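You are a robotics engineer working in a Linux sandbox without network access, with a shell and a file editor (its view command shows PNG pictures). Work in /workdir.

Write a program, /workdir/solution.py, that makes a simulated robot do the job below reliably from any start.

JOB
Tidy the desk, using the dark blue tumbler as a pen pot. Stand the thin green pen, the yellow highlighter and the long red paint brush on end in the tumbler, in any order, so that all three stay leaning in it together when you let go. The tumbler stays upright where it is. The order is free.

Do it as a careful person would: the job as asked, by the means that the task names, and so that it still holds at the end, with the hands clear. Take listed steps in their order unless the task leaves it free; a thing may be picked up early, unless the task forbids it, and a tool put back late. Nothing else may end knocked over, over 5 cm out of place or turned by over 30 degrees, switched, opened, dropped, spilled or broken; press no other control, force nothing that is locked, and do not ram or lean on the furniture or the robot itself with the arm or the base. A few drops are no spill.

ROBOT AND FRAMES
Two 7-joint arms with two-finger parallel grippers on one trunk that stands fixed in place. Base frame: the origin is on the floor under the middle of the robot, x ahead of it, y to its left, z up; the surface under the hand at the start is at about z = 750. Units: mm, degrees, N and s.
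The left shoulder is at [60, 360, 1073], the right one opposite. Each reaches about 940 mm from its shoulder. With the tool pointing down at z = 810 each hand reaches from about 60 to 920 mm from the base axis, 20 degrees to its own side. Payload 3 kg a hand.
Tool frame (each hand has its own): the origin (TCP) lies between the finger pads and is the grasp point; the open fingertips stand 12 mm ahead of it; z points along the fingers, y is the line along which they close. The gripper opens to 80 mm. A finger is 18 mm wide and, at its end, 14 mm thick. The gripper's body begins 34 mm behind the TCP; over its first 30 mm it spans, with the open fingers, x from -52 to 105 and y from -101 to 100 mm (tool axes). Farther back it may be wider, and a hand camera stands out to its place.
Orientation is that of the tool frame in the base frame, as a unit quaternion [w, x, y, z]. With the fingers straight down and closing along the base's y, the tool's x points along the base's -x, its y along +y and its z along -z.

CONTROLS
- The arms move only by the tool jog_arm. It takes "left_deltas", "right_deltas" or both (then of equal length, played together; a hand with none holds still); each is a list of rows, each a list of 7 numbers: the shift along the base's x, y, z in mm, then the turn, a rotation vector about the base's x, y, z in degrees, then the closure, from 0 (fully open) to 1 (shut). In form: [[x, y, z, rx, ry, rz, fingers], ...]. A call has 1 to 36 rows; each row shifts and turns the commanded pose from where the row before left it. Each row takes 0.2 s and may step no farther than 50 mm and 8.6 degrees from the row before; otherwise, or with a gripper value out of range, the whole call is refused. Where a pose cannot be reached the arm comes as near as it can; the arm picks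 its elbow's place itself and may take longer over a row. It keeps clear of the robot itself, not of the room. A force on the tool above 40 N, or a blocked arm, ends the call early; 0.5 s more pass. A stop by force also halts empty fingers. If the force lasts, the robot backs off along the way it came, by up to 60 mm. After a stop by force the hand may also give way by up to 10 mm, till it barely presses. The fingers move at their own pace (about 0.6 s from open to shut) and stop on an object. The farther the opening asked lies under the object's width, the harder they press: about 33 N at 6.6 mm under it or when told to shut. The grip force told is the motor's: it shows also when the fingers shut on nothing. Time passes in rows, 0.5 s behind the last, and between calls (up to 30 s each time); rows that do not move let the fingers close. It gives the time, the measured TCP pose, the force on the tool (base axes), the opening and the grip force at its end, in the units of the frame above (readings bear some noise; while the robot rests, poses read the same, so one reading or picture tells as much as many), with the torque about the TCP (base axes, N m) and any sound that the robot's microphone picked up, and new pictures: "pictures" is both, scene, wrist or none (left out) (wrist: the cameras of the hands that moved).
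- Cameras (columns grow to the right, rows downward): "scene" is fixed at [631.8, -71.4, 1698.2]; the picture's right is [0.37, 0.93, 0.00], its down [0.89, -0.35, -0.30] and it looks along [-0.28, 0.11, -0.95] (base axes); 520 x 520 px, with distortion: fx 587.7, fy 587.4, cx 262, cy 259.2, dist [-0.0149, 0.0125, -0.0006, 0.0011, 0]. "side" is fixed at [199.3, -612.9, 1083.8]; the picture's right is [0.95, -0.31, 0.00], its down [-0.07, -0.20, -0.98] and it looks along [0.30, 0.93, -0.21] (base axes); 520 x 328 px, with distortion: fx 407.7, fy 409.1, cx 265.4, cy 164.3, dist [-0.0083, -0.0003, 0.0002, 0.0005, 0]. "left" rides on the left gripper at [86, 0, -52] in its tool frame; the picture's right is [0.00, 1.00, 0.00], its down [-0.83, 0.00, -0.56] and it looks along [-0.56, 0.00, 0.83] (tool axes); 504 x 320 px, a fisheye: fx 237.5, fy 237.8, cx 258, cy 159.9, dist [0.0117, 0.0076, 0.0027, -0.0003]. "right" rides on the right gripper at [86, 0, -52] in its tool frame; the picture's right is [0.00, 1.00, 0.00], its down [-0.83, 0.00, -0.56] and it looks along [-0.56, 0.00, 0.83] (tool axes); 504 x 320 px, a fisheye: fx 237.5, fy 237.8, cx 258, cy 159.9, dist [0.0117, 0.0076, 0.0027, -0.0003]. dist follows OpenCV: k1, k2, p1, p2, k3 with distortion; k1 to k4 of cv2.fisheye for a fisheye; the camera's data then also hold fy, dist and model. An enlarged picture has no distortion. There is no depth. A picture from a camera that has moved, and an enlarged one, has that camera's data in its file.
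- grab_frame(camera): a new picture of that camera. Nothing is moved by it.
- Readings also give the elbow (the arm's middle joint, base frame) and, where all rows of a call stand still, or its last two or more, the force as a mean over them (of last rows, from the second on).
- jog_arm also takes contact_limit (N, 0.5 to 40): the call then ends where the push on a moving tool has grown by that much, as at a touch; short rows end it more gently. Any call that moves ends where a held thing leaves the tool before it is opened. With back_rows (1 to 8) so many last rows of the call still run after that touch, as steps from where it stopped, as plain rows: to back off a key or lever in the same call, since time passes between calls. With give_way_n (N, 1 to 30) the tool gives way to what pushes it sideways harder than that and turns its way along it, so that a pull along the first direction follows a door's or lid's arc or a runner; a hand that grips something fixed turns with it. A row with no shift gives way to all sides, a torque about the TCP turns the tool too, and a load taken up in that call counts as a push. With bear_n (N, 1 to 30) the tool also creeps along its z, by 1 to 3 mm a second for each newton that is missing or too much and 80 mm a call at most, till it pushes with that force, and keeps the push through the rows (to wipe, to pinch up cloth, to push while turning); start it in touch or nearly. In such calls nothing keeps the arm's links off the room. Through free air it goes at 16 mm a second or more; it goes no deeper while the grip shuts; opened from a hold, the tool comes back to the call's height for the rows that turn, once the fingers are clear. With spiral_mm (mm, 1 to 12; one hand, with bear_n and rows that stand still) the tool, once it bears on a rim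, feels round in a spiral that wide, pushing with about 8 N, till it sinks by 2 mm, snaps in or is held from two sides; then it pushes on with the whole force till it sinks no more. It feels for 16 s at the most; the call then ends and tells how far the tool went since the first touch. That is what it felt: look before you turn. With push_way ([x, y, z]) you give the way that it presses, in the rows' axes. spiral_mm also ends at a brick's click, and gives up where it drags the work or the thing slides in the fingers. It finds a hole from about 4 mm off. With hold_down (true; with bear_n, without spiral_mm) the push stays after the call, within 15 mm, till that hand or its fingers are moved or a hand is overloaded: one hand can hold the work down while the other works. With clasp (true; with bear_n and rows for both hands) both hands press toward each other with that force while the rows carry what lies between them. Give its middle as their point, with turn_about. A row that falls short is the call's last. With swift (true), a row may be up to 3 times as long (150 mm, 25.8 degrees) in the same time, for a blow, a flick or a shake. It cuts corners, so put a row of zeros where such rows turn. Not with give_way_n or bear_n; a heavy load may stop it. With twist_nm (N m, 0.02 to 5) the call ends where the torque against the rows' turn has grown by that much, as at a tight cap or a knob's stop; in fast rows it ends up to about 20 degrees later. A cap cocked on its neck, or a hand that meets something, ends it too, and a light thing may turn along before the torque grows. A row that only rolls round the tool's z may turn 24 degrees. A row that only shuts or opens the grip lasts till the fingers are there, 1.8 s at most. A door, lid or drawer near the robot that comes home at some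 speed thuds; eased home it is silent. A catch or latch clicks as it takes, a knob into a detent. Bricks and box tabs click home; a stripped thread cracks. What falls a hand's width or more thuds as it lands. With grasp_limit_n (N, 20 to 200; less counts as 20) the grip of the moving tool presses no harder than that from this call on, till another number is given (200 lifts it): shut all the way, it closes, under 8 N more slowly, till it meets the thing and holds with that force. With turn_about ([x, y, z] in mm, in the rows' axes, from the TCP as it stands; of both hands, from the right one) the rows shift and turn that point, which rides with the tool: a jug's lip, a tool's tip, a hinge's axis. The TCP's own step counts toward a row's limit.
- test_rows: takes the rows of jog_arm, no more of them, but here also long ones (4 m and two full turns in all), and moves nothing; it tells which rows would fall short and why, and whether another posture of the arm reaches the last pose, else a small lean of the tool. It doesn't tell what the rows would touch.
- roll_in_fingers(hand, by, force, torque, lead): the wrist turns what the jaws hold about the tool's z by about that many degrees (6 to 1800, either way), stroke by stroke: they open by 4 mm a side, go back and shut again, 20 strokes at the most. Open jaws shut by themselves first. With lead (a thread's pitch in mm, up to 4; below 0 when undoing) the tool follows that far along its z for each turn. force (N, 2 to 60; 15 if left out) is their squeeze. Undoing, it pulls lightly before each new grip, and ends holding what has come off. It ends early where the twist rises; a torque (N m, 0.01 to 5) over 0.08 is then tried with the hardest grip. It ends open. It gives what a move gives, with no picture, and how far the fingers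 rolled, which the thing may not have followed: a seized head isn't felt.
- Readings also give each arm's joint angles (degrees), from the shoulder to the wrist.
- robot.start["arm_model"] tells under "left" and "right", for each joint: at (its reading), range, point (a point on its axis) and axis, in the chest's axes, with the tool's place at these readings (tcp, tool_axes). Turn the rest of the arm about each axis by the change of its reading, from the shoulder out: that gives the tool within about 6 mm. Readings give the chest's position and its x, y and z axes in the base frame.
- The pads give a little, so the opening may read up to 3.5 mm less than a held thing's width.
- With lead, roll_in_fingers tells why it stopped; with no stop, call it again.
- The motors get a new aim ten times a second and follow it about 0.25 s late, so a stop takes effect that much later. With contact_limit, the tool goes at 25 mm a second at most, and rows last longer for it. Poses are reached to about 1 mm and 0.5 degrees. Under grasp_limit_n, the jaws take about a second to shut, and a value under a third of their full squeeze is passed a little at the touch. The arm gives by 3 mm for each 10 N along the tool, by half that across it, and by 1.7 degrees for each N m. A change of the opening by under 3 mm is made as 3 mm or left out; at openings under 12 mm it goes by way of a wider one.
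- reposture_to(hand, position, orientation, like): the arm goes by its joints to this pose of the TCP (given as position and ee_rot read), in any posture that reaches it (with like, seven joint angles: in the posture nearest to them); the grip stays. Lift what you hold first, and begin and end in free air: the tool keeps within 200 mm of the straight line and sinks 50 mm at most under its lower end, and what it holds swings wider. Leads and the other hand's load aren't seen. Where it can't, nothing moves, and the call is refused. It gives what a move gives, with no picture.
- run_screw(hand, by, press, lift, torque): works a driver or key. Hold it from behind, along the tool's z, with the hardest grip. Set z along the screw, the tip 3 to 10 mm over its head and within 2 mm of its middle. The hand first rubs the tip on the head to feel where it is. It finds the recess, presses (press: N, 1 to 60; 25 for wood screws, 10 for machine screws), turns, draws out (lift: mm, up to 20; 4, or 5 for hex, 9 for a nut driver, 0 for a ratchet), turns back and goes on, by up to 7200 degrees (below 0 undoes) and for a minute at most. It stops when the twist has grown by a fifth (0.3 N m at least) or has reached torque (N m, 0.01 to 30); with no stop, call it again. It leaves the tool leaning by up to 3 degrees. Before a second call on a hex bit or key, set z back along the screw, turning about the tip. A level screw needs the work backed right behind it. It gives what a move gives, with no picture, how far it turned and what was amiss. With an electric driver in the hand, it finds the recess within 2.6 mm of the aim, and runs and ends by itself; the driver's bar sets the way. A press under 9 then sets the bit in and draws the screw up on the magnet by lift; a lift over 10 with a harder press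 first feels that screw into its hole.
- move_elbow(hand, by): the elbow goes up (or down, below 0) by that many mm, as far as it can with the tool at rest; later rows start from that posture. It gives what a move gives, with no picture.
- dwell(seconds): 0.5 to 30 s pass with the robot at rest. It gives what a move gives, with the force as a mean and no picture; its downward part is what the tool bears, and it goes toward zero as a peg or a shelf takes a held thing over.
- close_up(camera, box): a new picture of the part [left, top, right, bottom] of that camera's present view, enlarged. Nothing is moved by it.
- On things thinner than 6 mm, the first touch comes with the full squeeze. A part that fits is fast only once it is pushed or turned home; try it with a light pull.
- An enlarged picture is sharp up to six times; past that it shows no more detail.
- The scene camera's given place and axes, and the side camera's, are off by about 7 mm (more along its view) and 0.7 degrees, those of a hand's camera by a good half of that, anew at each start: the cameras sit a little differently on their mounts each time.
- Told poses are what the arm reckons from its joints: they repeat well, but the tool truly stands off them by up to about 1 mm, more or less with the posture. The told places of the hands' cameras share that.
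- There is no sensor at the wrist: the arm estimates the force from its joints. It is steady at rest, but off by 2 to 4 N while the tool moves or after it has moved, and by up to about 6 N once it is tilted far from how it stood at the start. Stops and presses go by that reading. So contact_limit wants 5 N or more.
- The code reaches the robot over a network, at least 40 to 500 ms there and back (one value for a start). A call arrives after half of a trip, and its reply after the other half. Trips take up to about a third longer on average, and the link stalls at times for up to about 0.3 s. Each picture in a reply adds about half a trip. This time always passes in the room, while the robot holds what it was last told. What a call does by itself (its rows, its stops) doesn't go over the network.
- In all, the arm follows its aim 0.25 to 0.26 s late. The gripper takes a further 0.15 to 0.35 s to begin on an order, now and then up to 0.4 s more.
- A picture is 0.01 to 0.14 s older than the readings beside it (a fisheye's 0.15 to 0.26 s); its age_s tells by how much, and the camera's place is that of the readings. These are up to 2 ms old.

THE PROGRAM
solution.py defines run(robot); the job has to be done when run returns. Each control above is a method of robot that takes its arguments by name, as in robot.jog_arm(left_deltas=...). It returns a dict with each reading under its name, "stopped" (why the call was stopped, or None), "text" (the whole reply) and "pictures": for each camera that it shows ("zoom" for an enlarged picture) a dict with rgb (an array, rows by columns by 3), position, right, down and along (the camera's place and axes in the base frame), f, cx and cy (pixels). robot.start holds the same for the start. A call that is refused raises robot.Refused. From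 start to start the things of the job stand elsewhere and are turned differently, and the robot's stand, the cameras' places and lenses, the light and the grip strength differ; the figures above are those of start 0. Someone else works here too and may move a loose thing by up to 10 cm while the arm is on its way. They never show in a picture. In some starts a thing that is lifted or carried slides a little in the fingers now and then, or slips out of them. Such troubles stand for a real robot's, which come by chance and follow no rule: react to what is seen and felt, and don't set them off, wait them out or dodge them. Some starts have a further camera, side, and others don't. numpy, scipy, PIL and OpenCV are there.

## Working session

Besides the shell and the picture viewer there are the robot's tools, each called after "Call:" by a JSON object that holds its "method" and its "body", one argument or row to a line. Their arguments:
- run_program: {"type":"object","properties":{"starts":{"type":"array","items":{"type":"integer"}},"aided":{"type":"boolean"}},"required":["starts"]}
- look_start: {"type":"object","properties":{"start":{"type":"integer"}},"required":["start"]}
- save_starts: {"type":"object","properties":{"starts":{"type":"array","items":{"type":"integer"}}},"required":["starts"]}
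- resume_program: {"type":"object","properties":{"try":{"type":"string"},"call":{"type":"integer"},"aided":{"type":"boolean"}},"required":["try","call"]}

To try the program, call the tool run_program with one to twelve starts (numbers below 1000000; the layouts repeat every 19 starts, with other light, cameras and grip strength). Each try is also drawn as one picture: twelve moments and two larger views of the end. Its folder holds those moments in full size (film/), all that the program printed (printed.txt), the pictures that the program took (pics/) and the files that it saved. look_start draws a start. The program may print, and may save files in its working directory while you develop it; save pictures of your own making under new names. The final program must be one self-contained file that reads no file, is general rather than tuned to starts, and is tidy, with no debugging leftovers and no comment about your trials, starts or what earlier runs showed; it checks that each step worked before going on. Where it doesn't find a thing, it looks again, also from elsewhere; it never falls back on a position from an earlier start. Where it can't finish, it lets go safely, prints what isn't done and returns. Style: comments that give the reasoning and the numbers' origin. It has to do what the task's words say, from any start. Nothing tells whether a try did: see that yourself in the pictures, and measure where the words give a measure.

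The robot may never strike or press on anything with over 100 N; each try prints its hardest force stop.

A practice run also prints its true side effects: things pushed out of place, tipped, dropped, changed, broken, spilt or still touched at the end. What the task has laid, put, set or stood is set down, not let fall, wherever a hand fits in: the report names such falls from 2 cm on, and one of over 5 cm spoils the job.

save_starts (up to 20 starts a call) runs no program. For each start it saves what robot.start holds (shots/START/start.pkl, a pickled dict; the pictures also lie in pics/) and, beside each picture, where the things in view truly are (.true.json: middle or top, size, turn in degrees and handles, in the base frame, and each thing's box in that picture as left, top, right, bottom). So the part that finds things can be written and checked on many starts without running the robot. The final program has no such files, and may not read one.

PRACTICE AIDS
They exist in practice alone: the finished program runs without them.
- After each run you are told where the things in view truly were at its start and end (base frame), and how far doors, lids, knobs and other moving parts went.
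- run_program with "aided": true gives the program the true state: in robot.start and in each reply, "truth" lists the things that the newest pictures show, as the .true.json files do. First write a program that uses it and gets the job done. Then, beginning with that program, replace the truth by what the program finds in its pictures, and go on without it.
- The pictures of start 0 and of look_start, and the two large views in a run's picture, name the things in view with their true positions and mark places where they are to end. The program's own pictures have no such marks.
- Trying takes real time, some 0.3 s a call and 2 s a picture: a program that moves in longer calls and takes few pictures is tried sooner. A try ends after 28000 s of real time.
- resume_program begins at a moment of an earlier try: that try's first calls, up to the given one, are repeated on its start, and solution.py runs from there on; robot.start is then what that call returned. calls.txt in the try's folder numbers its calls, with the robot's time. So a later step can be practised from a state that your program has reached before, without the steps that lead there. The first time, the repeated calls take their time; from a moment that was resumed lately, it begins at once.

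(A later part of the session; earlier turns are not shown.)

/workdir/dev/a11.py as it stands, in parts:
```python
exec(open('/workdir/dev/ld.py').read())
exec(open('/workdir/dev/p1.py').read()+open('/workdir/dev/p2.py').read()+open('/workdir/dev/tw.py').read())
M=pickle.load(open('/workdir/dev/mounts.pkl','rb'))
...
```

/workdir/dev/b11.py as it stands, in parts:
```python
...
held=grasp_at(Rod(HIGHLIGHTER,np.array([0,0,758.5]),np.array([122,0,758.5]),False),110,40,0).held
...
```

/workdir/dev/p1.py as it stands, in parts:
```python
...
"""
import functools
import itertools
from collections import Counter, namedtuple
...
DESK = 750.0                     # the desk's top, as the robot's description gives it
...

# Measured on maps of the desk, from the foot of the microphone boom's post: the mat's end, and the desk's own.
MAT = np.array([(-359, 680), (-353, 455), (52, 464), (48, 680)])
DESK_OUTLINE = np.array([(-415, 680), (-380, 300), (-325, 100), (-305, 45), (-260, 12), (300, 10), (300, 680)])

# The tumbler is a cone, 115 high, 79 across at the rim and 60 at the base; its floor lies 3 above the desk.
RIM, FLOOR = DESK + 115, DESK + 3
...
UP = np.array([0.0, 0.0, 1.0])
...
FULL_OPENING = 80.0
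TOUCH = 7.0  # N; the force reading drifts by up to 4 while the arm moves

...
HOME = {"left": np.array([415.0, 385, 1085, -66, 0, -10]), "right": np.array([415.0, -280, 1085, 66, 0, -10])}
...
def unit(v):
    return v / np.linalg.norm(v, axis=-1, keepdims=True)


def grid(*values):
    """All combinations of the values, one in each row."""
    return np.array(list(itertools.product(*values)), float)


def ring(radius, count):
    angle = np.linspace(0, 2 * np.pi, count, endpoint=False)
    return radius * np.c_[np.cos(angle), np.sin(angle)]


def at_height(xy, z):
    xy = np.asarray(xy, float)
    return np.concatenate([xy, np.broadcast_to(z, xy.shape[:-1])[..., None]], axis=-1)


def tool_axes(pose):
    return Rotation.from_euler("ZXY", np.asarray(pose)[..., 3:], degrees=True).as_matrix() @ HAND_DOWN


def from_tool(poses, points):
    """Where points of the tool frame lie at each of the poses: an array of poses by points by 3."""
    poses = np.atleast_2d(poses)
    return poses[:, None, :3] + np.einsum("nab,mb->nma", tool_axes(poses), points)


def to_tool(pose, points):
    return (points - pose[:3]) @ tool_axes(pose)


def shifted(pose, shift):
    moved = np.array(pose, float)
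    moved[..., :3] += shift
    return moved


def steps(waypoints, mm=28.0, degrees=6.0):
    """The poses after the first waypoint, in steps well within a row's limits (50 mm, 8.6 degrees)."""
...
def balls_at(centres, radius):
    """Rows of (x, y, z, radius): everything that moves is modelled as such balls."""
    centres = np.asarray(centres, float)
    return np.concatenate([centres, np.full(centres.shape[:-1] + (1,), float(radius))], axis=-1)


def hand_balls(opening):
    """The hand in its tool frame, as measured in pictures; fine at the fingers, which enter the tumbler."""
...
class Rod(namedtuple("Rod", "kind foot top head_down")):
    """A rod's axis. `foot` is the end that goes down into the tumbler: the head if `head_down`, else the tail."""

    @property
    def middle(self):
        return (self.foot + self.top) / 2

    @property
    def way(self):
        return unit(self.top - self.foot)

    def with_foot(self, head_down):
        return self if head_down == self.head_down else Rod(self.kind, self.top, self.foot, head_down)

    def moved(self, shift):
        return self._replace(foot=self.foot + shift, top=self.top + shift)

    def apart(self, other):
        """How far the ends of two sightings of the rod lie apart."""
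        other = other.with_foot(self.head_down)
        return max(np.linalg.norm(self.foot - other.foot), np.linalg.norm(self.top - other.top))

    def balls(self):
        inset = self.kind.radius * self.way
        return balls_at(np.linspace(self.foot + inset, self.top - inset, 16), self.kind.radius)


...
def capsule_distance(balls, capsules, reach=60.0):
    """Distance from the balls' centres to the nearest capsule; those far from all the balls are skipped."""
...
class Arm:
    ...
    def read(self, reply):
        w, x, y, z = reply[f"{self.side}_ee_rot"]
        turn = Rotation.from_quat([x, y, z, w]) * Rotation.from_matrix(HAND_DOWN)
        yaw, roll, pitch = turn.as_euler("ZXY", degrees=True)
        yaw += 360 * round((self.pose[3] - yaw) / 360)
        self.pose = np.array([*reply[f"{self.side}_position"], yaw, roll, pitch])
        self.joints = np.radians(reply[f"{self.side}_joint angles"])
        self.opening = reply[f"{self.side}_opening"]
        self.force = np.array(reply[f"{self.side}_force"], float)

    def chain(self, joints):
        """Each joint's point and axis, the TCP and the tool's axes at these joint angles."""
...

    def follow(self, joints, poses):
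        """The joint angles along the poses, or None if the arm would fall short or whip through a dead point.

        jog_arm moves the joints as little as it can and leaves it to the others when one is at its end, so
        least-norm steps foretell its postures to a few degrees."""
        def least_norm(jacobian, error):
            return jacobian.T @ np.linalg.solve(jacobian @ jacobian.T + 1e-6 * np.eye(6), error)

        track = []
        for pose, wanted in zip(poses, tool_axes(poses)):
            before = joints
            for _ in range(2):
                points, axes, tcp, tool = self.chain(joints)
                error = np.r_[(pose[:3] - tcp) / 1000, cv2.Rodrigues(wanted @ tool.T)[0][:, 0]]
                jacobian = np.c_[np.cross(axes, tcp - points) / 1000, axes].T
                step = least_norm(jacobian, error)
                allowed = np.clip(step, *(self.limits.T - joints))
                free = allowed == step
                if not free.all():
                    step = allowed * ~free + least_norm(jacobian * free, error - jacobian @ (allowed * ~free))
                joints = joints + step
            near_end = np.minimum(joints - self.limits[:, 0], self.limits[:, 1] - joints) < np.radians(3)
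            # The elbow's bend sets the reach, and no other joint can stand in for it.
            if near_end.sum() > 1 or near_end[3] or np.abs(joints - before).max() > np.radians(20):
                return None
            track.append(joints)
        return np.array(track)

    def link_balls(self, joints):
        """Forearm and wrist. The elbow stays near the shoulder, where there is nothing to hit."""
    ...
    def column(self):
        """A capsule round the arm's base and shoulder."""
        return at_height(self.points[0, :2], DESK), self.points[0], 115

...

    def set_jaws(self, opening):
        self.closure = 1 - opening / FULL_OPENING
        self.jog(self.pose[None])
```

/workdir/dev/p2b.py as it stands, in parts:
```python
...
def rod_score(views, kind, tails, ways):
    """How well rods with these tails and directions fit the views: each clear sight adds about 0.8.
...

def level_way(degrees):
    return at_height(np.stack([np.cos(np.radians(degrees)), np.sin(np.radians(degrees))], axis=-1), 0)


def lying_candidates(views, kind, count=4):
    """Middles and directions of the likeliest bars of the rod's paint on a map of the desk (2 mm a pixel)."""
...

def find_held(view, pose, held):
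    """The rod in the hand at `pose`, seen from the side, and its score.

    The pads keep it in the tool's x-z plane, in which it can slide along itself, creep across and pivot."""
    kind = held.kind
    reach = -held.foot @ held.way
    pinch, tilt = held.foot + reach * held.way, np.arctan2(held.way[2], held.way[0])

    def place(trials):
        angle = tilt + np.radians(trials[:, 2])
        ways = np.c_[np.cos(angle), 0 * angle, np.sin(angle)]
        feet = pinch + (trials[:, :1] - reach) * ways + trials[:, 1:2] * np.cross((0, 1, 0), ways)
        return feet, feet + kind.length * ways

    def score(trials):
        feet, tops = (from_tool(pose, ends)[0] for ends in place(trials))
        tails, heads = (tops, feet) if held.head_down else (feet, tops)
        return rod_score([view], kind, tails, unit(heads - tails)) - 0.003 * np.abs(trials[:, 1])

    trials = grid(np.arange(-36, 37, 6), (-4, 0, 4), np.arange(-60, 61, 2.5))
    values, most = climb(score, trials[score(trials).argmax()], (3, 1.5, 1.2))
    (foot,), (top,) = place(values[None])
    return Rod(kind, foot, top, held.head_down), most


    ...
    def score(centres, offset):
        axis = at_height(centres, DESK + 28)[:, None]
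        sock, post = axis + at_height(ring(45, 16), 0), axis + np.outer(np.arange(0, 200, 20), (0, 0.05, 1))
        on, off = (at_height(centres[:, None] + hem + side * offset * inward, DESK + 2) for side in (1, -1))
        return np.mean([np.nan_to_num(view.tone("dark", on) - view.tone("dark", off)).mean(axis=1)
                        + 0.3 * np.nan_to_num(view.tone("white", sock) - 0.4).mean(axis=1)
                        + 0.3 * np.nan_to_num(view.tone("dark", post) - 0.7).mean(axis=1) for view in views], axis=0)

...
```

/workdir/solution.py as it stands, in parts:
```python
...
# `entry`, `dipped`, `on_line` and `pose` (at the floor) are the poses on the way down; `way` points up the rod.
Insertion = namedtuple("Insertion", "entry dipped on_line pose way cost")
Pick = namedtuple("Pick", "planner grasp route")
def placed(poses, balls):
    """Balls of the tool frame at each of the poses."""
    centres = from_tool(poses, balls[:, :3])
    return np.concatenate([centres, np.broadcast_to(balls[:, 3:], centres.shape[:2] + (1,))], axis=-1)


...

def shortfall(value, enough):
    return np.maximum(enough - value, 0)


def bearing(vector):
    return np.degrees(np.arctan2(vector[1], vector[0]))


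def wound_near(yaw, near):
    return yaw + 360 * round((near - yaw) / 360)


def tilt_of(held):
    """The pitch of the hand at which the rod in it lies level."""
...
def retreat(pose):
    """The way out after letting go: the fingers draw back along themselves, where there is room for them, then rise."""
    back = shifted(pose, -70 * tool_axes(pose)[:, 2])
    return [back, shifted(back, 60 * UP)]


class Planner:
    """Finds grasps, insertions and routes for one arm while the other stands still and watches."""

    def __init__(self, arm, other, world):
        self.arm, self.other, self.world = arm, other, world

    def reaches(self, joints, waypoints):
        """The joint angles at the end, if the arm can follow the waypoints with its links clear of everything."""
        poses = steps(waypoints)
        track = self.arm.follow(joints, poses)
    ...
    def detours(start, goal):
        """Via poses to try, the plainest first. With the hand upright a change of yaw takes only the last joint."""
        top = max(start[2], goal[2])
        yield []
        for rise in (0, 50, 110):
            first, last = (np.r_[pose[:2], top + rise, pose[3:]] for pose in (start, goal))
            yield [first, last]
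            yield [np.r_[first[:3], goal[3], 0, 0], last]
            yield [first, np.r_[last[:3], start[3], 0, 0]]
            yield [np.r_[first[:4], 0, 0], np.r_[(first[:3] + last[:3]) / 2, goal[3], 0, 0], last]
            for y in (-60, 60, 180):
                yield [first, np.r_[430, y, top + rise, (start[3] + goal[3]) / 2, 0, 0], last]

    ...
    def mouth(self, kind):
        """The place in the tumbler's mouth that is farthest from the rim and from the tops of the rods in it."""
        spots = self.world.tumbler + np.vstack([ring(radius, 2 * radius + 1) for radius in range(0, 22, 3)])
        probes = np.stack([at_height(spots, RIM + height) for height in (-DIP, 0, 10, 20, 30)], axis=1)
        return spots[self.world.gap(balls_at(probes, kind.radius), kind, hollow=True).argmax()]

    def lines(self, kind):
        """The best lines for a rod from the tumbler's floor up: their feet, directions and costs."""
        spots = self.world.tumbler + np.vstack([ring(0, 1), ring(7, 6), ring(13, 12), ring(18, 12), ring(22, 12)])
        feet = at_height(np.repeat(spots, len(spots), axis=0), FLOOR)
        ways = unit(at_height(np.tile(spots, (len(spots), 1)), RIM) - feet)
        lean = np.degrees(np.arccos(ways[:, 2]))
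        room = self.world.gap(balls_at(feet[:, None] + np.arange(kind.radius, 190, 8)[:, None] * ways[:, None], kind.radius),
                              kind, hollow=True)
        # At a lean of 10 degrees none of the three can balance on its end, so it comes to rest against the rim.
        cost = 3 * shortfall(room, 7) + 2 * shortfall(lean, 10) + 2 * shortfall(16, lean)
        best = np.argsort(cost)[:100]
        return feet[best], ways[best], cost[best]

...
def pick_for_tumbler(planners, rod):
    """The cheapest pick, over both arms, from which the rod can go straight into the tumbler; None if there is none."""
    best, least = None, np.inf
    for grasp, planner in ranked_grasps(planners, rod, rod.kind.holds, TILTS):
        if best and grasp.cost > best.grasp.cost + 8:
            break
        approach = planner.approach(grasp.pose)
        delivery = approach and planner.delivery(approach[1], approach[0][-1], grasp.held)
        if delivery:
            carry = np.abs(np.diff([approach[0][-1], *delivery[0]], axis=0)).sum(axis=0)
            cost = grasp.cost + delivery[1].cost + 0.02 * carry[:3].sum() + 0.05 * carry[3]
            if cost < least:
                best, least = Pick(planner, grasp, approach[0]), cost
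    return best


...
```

```bash
cd /workdir; mkdir -p dev/old1; cp dev/p*.py dev/rec.py dev/old1/
cat > dev/p3.py <<'E'


# ---------------------------------------------------------------- planning

YAW_MIDDLE = {"left": -42, "right": 72}  # the yaw at which the last joint is mid-range, over the desk
# With the rod upright the hand leans back. At these yaws it leans to its own side, where the wrist is well bent.
YAW_UPRIGHT = {"left": -72, "right": 72}
TILT = 40              # of the hand at the pinch; past that its body would brush things on the desk
HOVER = 110.0          # over the pinch: the fingertips are level with the rim and the camera sees the whole rod
ENTRY = 40.0           # of the foot over the rim when the hold is measured: clear of the pen's top, 27 over it
DIP = 8.0              # of the foot under the rim when the entry is checked: too little to tip the tumbler over
PICK_PLAY, RELEASE_PLAY = 16.0, 7.0  # how much wider than the rod the jaws stand

# A pinch is `reach` from the foot, with the hand leaning toward the top by `tilt` and turned off square by `skew`.
Pinch = namedtuple("Pinch", "head_down reach tilt skew cost")
Grasp = namedtuple("Grasp", "pinch pose held opening cost")
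# `entry`, `dipped`, `on_line` and `pose` (at the floor) are the poses on the way down; `way` points up the rod.
Insertion = namedtuple("Insertion", "entry dipped on_line pose way cost")
Route = namedtuple("Route", "waypoints end")  # `end` is a planner for the arm as it will stand there
Pick = namedtuple("Pick", "planner grasp waypoints")


def placed(poses, balls):
    """Balls of the tool frame at each of the poses."""
    centres = from_tool(poses, balls[:, :3])
    return np.concatenate([centres, np.broadcast_to(balls[:, 3:], centres.shape[:2] + (1,))], axis=-1)


def lowest(balls):
    return (balls[..., 2] - balls[..., 3]).min(axis=-1)


def standing_pinches(kind, tilts=(TILT, 30, 20)):
    """The pinches from which a turn of the wrist stands the rod up."""
    return [Pinch(head_down, reach, tilt, 0, cost + 0.5 * (TILT - tilt))
            for (head_down, reach, cost), tilt in itertools.product(kind.holds, tilts)]


def shifting_pinches(kind):
    """The pinches that will do for laying the rod elsewhere. Best is an upright hand, square on the middle."""
    reaches = np.linspace(kind.length / 2, kind.length - 12, 4)
    return [Pinch(head_down, reach, tilt, skew, 0.2 * (reach - reaches[0]) + 0.2 * tilt + 0.7 * abs(skew))
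            for head_down, reach, tilt, skew in itertools.product(
                (False, True), reaches, (0, 20, TILT), (0, -15, 15, -30, 30, -45, 45))]


def squared(rod, pose):
    """The lying rod once the jaws at `pose` have centred it and turned it square."""
    way = level_way(pose[3])
    foot = at_height(pose[:2], rod.foot[2]) - (pose[:3] - rod.foot) @ rod.way * way
    return rod._replace(foot=foot, top=foot + rod.kind.length * way)


def grasp_at(rod, pinch, near_yaw):
    """The grasp of a lying rod with the fingertips on the desk."""
    rod, (tilt, skew) = rod.with_foot(pinch.head_down), np.radians([pinch.tilt, pinch.skew])
    depth = 12 * np.cos(tilt) + 9 * np.sin(tilt)  # the pads' lowest corner is 12 ahead of the TCP and 9 to the side
    yaw = wound_near(bearing(rod.way) + pinch.skew, near_yaw)
    pose = np.r_[(rod.foot + pinch.reach * rod.way)[:2], DESK + depth, yaw, 0, pinch.tilt]
    opening = (2 * rod.kind.radius + 22 * abs(np.sin(skew))) / np.cos(skew) + PICK_PLAY  # 22: a leaning pad's length
    return Grasp(pinch, pose, squared(rod, pose).in_tool(pose), opening, pinch.cost)


def retreat(pose):
    """The way out after letting go: the fingers draw back along themselves, where there is room for them, then rise."""
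    back = shifted(pose, -70 * tool_axes(pose)[:, 2])
    return [back, shifted(back, 60 * UP)]


class Planner:
    """Finds grasps, insertions and routes for one arm while the other stands still and watches."""

    def __init__(self, arm, other, world):
        self.arm, self.other, self.world = arm, other, world

    # ------------------------------------------------------------ routes

    def through(self, waypoints):
        """The route through the waypoints, if the arm can follow it with its links clear of everything."""
        arm, poses = self.arm, steps([self.arm.pose, *waypoints])
        track = arm.follow(poses)
        if track is None:
            return None
        links, hand = np.array([arm.link_balls(joints) for joints in track]), placed(poses, hand_balls(FULL_OPENING))
        if self.world.gap(links).min() < 10 or lowest(links).min() < DESK + 25:
            return None
        for balls, capsules in ((links, self.other.capsules()), (hand, self.other.capsules() + [arm.column()])):
            if (capsule_distance(balls, capsules) - balls[..., 3]).min() < 0:
                return None
        return Route(waypoints, Planner(arm.posed(poses[-1], track[-1]), self.other, self.world))

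    def detours(self, goal):
        """Via poses to try, the plainest first. With the hand upright a change of yaw takes only the last joint."""
        start = self.arm.pose
        yield []
        for height in max(start[2], goal[2]) + np.array([0, 50, 110]):
            first, last = (np.r_[pose[:2], height, pose[3:]] for pose in (start, goal))
            yield [first, last]
            yield [np.r_[first[:3], goal[3], 0, 0], last]
            yield [first, np.r_[last[:3], start[3], 0, 0]]
            yield [np.r_[first[:4], 0, 0], np.r_[(first[:3] + last[:3]) / 2, goal[3], 0, 0], last]
            for y in (-60, 60, 180):  # over the desk, between its near edge and the boom
                yield [first, np.r_[430, y, height, (start[3] + goal[3]) / 2, 0, 0], last]

    def routes(self, goal, held=None, first=()):
        """The routes through free air to `goal`; the lists of via poses in `first` are tried first."""
        balls, kind = hand_balls(self.arm.opening), held and held.kind
        if held:
            balls = np.vstack([hand_balls(2 * kind.radius), held.balls()])
        ends = placed([self.arm.pose, goal], balls)
        margin = min(25, self.world.gap(ends, kind).min() - 4)
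        level = min(DESK + 60, lowest(ends).min() - 4)
        for vias in itertools.chain(first, self.detours(goal)):
            swept = placed(steps([self.arm.pose, *vias, goal], mm=10, degrees=3), balls)
            if lowest(swept).min() > level and self.world.gap(swept, kind).min() > margin:
                route = self.through([*vias, goal])
                if route:
                    yield route

    def route(self, goal, held=None, then=()):
        """The plainest route to `goal`, if the arm can go on from there through the waypoints in `then`."""
        route = next(self.routes(goal, held), None)
        return route if route and (not then or route.end.through(then)) else None

    def route_home(self, trail):
        """A short cut can leave the shoulder wound up; then the arm goes back along its `trail`, raised if need be."""
        back = trail[::-1]
        raised = [np.r_[pose[:2], max(pose[2], OVERHEAD), pose[3:]] for pose in [self.arm.pose, *back]]
        found = []
        for route in self.routes(HOME[self.arm.side], first=([], back, raised)):
            found.append(route)
            if not route.end.arm.wound_up():
                return route
        return min(found, key=lambda route: route.end.arm.wound_up(), default=None)

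    # ------------------------------------------------------------ on the desk

    def descent_gap(self, pose, kind, opening):
        """How close the open hand comes to anything but this kind of rod on its way down to `pose`."""
        descent = steps([shifted(pose, HOVER * UP), pose], mm=10)
        return self.world.gap(placed(descent, hand_balls(opening)), kind).min()

    def grasps(self, rod, pinches):
        """The grasps of a lying rod that leave the hand clear, with either winding of the wrist."""
        middle = YAW_MIDDLE[self.arm.side]
        for pinch in pinches:
            grasp = grasp_at(rod, pinch, middle)
            gap = self.descent_gap(grasp.pose, rod.kind, grasp.opening)
            if pinch.skew:  # the jaws will swing the rod round
                swing = [grasp.pose - (0, 0, 0, share * pinch.skew, 0, 0) for share in (0, 0.5)]
                gap = min(gap, 3 + self.world.gap(placed(swing, grasp.held.balls()), rod.kind).min())
            for winding in (0, -360, 360):
                pose = grasp.pose + (0, 0, 0, winding, 0, 0)
                if gap > 3 and abs(pose[3] - middle) < 200:
                    yield grasp._replace(pose=pose, cost=grasp.cost + 2 * shortfall(gap, 12))

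    def approach(self, pose, held=None):
        """A route to the hover pose over `pose`, from which the arm can go on down."""
        return self.route(shifted(pose, HOVER * UP), held, then=[pose])

    def is_handy(self, rod):
        """Whether this arm can pinch a rod lying so with room to spare, and hardly has to turn it on the way."""
        return any(grasp.cost == 0 and abs(grasp.pose[3] - YAW_UPRIGHT[self.arm.side]) < 50 and self.approach(grasp.pose)
                   for grasp in self.grasps(rod, standing_pinches(rod.kind, [TILT])))

    def put_down(self, held, away_from=None):
        """A route to the hover pose over a clear spot of the desk from which an arm can take the rod to the tumbler."""
        kind, world, pitch = held.kind, self.world, np.clip(held.level_pitch, -10, TILT)
        homes = [arm.posed(HOME[arm.side], arm.home_joints) for arm in (self.arm, self.other)]
        standard = grasp_at(Rod(kind, np.zeros(3) + (DESK + kind.radius) * UP, np.array([kind.length, 0, DESK + kind.radius]),
                                False), standing_pinches(kind)[0], 0).held
        takers = [planner for planner in (Planner(*homes, world), Planner(*homes[::-1], world)) if planner.delivery(standard)]
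        options = []
        # The bare wood between the desk's edges, the mat and the post, measured from the post.
        for x, y, turn in grid((-280, -235, -190, -140), (130, 180, 230, 280, 330, 380), np.arange(-180, 180, 30)):
            rod = Rod.lying_at(kind, world.post + (x, y), turn, held.head_down)
            pose = np.array([0, 0, 0, wound_near(turn, YAW_MIDDLE[self.arm.side]), 0, pitch])
            pose[:3] = rod.middle - tool_axes(pose) @ held.middle
            pose[2] += shortfall(lowest(placed(pose, np.vstack([hand_balls(FULL_OPENING), held.balls()])))[0], DESK)
            if world.gap(rod.balls(), kind) > 30 and not (away_from and rod.apart(away_from) < 50):
                effort = np.linalg.norm(pose[:2] - self.arm.pose[:2]) + abs(pose[3] - self.arm.pose[3])
                options.append((effort + 3 * shortfall(x, -235), rod, pose))  # a rod may roll: not by the edge
        for _, rod, pose in sorted(options, key=lambda option: option[0]):
            if self.descent_gap(pose, kind, 2 * kind.radius + PICK_PLAY) > 12 and any(p.is_handy(rod) for p in takers):
                route = self.approach(pose, held)
                if route:
                    return route
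        return None

    # ------------------------------------------------------------ into the tumbler

    def mouth(self, kind):
        """The place in the tumbler's mouth that is farthest from the rim and from the tops of the rods in it."""
        spots = self.world.tumbler + np.vstack([ring(radius, 2 * radius + 1) for radius in range(0, 22, 3)])
        probes = np.stack([at_height(spots, RIM + height) for height in (-DIP, 0, 10, 20, 30)], axis=1)
        return spots[self.world.gap(balls_at(probes, kind.radius), kind, hollow=True).argmax()]

    def lines(self, kind):
        """The best lines for a rod from the tumbler's floor up: their feet, directions and costs."""
        spots = self.world.tumbler + np.vstack([ring(0, 1), ring(7, 6), ring(13, 12), ring(18, 12), ring(22, 12)])
        feet = at_height(np.repeat(spots, len(spots), axis=0), FLOOR)
        ways = unit(at_height(np.tile(spots, (len(spots), 1)), RIM) - feet)
        lean = np.degrees(np.arccos(ways[:, 2]))
        axes = feet[:, None] + np.arange(kind.radius, 190, 8)[:, None] * ways[:, None]
        room = self.world.gap(balls_at(axes, kind.radius), kind, hollow=True)
        # At a lean of 10 degrees none of the three can balance on its end, so it comes to rest against the rim.
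        cost = 3 * shortfall(room, 7) + 2 * shortfall(lean, 10) + 2 * shortfall(16, lean)
        best = np.argsort(cost)[:100]
        return feet[best], ways[best], cost[best]

    def insertions(self, held):
        """For each yaw, the best way down into the tumbler that leaves the hand clear."""
        kind, world = held.kind, self.world
        feet, ways, line_cost = self.lines(kind)
        mouth, hand = self.mouth(kind), hand_balls(2 * kind.radius + RELEASE_PLAY)
        for aside in range(-72, 73, 12):
            yaw = YAW_UPRIGHT[self.arm.side] + aside
            local = Rotation.from_euler("z", -yaw, degrees=True).apply(ways)
            roll, lean = np.degrees([np.arctan2(-local[:, 1], local[:, 2]), np.arcsin(local[:, 0])])
            poses = np.c_[feet, np.full(len(feet), yaw), roll, held.level_pitch - 90 + lean]
            poses[:, :3] -= tool_axes(poses) @ held.foot
            gap = lowest(placed(poses, hand)) - DESK - 8
            for rise in (0, 10, 22, 45, 80):
                gap = np.minimum(gap, world.gap(placed(shifted(poses, rise * ways), hand), kind, hollow=True))
            cost = line_cost + 4 * shortfall(gap, 8) + 0.3 * np.abs(roll) + 0.003 * aside ** 2
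            i = np.where(gap > 2, cost, np.inf).argmin()
            if gap[i] > 2:
                entry, dipped = (shifted(poses[i], at_height(mouth, RIM + height) - feet[i]) for height in (ENTRY, -DIP))
                on_line = shifted(poses[i], ways[i] * (RIM - 25 - FLOOR))
                yield Insertion(entry, dipped, on_line, poses[i], ways[i], cost[i])

    def delivery(self, held):
        """The best insertion that the arm can see through, and the waypoints to its entry; None if there is none."""
        hand = hand_balls(2 * held.kind.radius + RELEASE_PLAY)
        for insertion in sorted(self.insertions(held), key=lambda i: i.cost + 0.1 * abs(i.entry[3] - self.arm.pose[3])):
            way_out = retreat(insertion.pose)
            if self.world.gap(placed(way_out, hand), held.kind).min() > 5:
                route = self.route(insertion.entry, held, then=[*insertion[1:4], *way_out])
                if route:
                    return insertion, route.waypoints
        return None


def ranked_grasps(planners, rod, pinches):
    options = [(grasp, planner) for planner in planners for grasp in planner.grasps(rod, pinches)]
    return sorted(options, key=lambda option: option[0].cost)


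def pick_for_tumbler(planners, rod):
    """The cheapest pick, over both arms, from which the rod can go straight into the tumbler; None if there is none."""
    best, least = None, np.inf
    for grasp, planner in ranked_grasps(planners, rod, standing_pinches(rod.kind)):
        if best and grasp.cost > best.grasp.cost + 8:
            break
        route = planner.approach(grasp.pose)
        delivery = route and route.end.delivery(grasp.held)
        if delivery:
            insertion, waypoints = delivery
            carry = np.abs(np.diff([route.waypoints[-1], *waypoints], axis=0)).sum(axis=0)
            cost = grasp.cost + insertion.cost + 0.02 * carry[:3].sum() + 0.05 * carry[3]
            if cost < least:
                best, least = Pick(planner, grasp, route.waypoints), cost
    return best


def pick_for_shifting(planners, rod):
    """The cheapest pick from which the rod can be laid down in a handier place; None if there is none."""
    options = ranked_grasps(planners, rod, shifting_pinches(rod.kind))
    reached = ((grasp, planner, planner.approach(grasp.pose)) for grasp, planner in options)
    for grasp, planner, route in itertools.islice((option for option in reached if option[2]), 8):
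        if route.end.put_down(grasp.held, rod):
            return Pick(planner, grasp, route.waypoints)
    return None
E
python3 - <<'E'
import re
p='/workdir/dev/p1.py'; s=open(p).read()
s=s.replace('import functools\n','import copy\nimport functools\n')
s=s.replace('''# Measured on maps of the desk, from the foot of the microphone boom's post: the mat's end, and the desk's own.
MAT = np.array([(-359, 680), (-353, 455), (52, 464), (48, 680)])
DESK_OUTLINE = np.array([(-415, 680), (-380, 300), (-325, 100), (-305, 45), (-260, 12), (300, 10), (300, 680)])
''','''# The outline of the mat's end, measured on maps of the desk from the foot of the microphone boom's post.
MAT = np.array([(-359, 680), (-353, 455), (52, 464), (48, 680)])
''')
s=s.replace('''TOUCH = 7.0 ''','''OVERHEAD = 1010.0  # a TCP this high clears the tallest thing, the brush in the tumbler, by 60
TOUCH = 7.0 ''')
s=s.replace('''def grid(*values):''','''def shortfall(value, enough):
    return np.maximum(enough - value, 0)


def bearing(vector):
    return np.degrees(np.arctan2(vector[1], vector[0]))


def wound_near(yaw, near):
    return yaw + 360 * round((near - yaw) / 360)


def grid(*values):''')
s=s.replace('''def tool_axes(pose):''','''def level_way(degrees):
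    return at_height(np.stack([np.cos(np.radians(degrees)), np.sin(np.radians(degrees))], axis=-1), 0)


def tool_axes(pose):''')
s=s.replace('''def to_tool(pose, points):
    return (points - pose[:3]) @ tool_axes(pose)


''','')
s=s.replace('''    @property
    def middle(self):''','''    @classmethod
    def lying_at(cls, kind, xy, degrees, head_down):
        middle, half = at_height(xy, DESK + kind.radius), kind.length / 2 * level_way(degrees)
        return cls(kind, middle - half, middle + half, head_down)

    @property
    def middle(self):''')
s=s.replace('''    def with_foot(self, head_down):''','''    @property
    def level_pitch(self):
        """Of a rod in the tool frame: the pitch of the hand at which it lies level."""
        return np.degrees(np.arctan2(-self.way[2], -self.way[0]))

    def in_tool(self, pose):
        foot, top = (np.array([self.foot, self.top]) - pose[:3]) @ tool_axes(pose)
        return self._replace(foot=foot, top=top)

    def in_room(self, pose):
        foot, top = from_tool(pose, np.array([self.foot, self.top]))[0]
        return self._replace(foot=foot, top=top)

    def with_foot(self, head_down):''')
s=s.replace('''        yaw += 360 * round((self.pose[3] - yaw) / 360)
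        self.pose = np.array([*reply[f"{self.side}_position"], yaw, roll, pitch])''','''        self.pose = np.array([*reply[f"{self.side}_position"], wound_near(yaw, self.pose[3]), roll, pitch])''')
s=s.replace('''        self.force = np.array(reply[f"{self.side}_force"], float)
''','''
    def posed(self, pose, joints):
        """A stand-in for planning ahead: this arm as it will stand."""
        arm = copy.copy(self)
        arm.pose, arm.joints = pose, joints
        return arm

    def wound_up(self):
        """At home: by how many degrees the joints are off their usual angles, beyond the 20 that do no harm."""
        return max(np.degrees(np.abs(self.joints - self.home_joints).max()) - 20, 0)
''')
s=s.replace('def follow(self, joints, poses):','def follow(self, poses):').replace('''        track = []
        for pose, wanted''','''        joints, track = self.joints, []
        for pose, wanted''')
s=s.replace('''    def set_jaws(self, opening):''','''    def raise_elbow(self):
        """With the elbow at its highest the arm is in one and the same posture, however it came to this pose."""
        self.read(self.robot.move_elbow(hand=self.side, by=300))

    def set_jaws(self, opening):''')
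open(p,'w').write(s)

p='/workdir/dev/p2b.py'; s=open(p).read()
s=s.replace('''def level_way(degrees):
    return at_height(np.stack([np.cos(np.radians(degrees)), np.sin(np.radians(degrees))], axis=-1), 0)


''','')
s=s.replace('''def find_held(view, pose, held):
    """The rod in the hand at `pose`, seen from the side, and its score.

    The pads keep it in the tool's x-z plane, in which it can slide along itself, creep across and pivot."""''','''def find_held(views, pose, held):
    """The rod in the hand at `pose`, and its score. It is taken to sit as `held` unless the views speak against that.

    The pads keep it in the tool's x-z plane, in which it can slide along itself, creep across and pivot."""''')
s=s.replace('''        return rod_score([view], kind, tails, unit(heads - tails)) - 0.003 * np.abs(trials[:, 1])
''','''        return rod_score(views, kind, tails, unit(heads - tails)) - np.abs(trials) @ (0.004, 0.01, 0.008)
''')
open(p,'w').write(s)
E
grep -n "force" dev/p*.py
```

```text
dev/p1.py:49:TOUCH = 7.0  # N; the force reading drifts by up to 4 while the arm moves
dev/p4.py:216:        A foot that lands on the rim tips the tumbler with less force than the arm can feel, and the rod may pivot
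```

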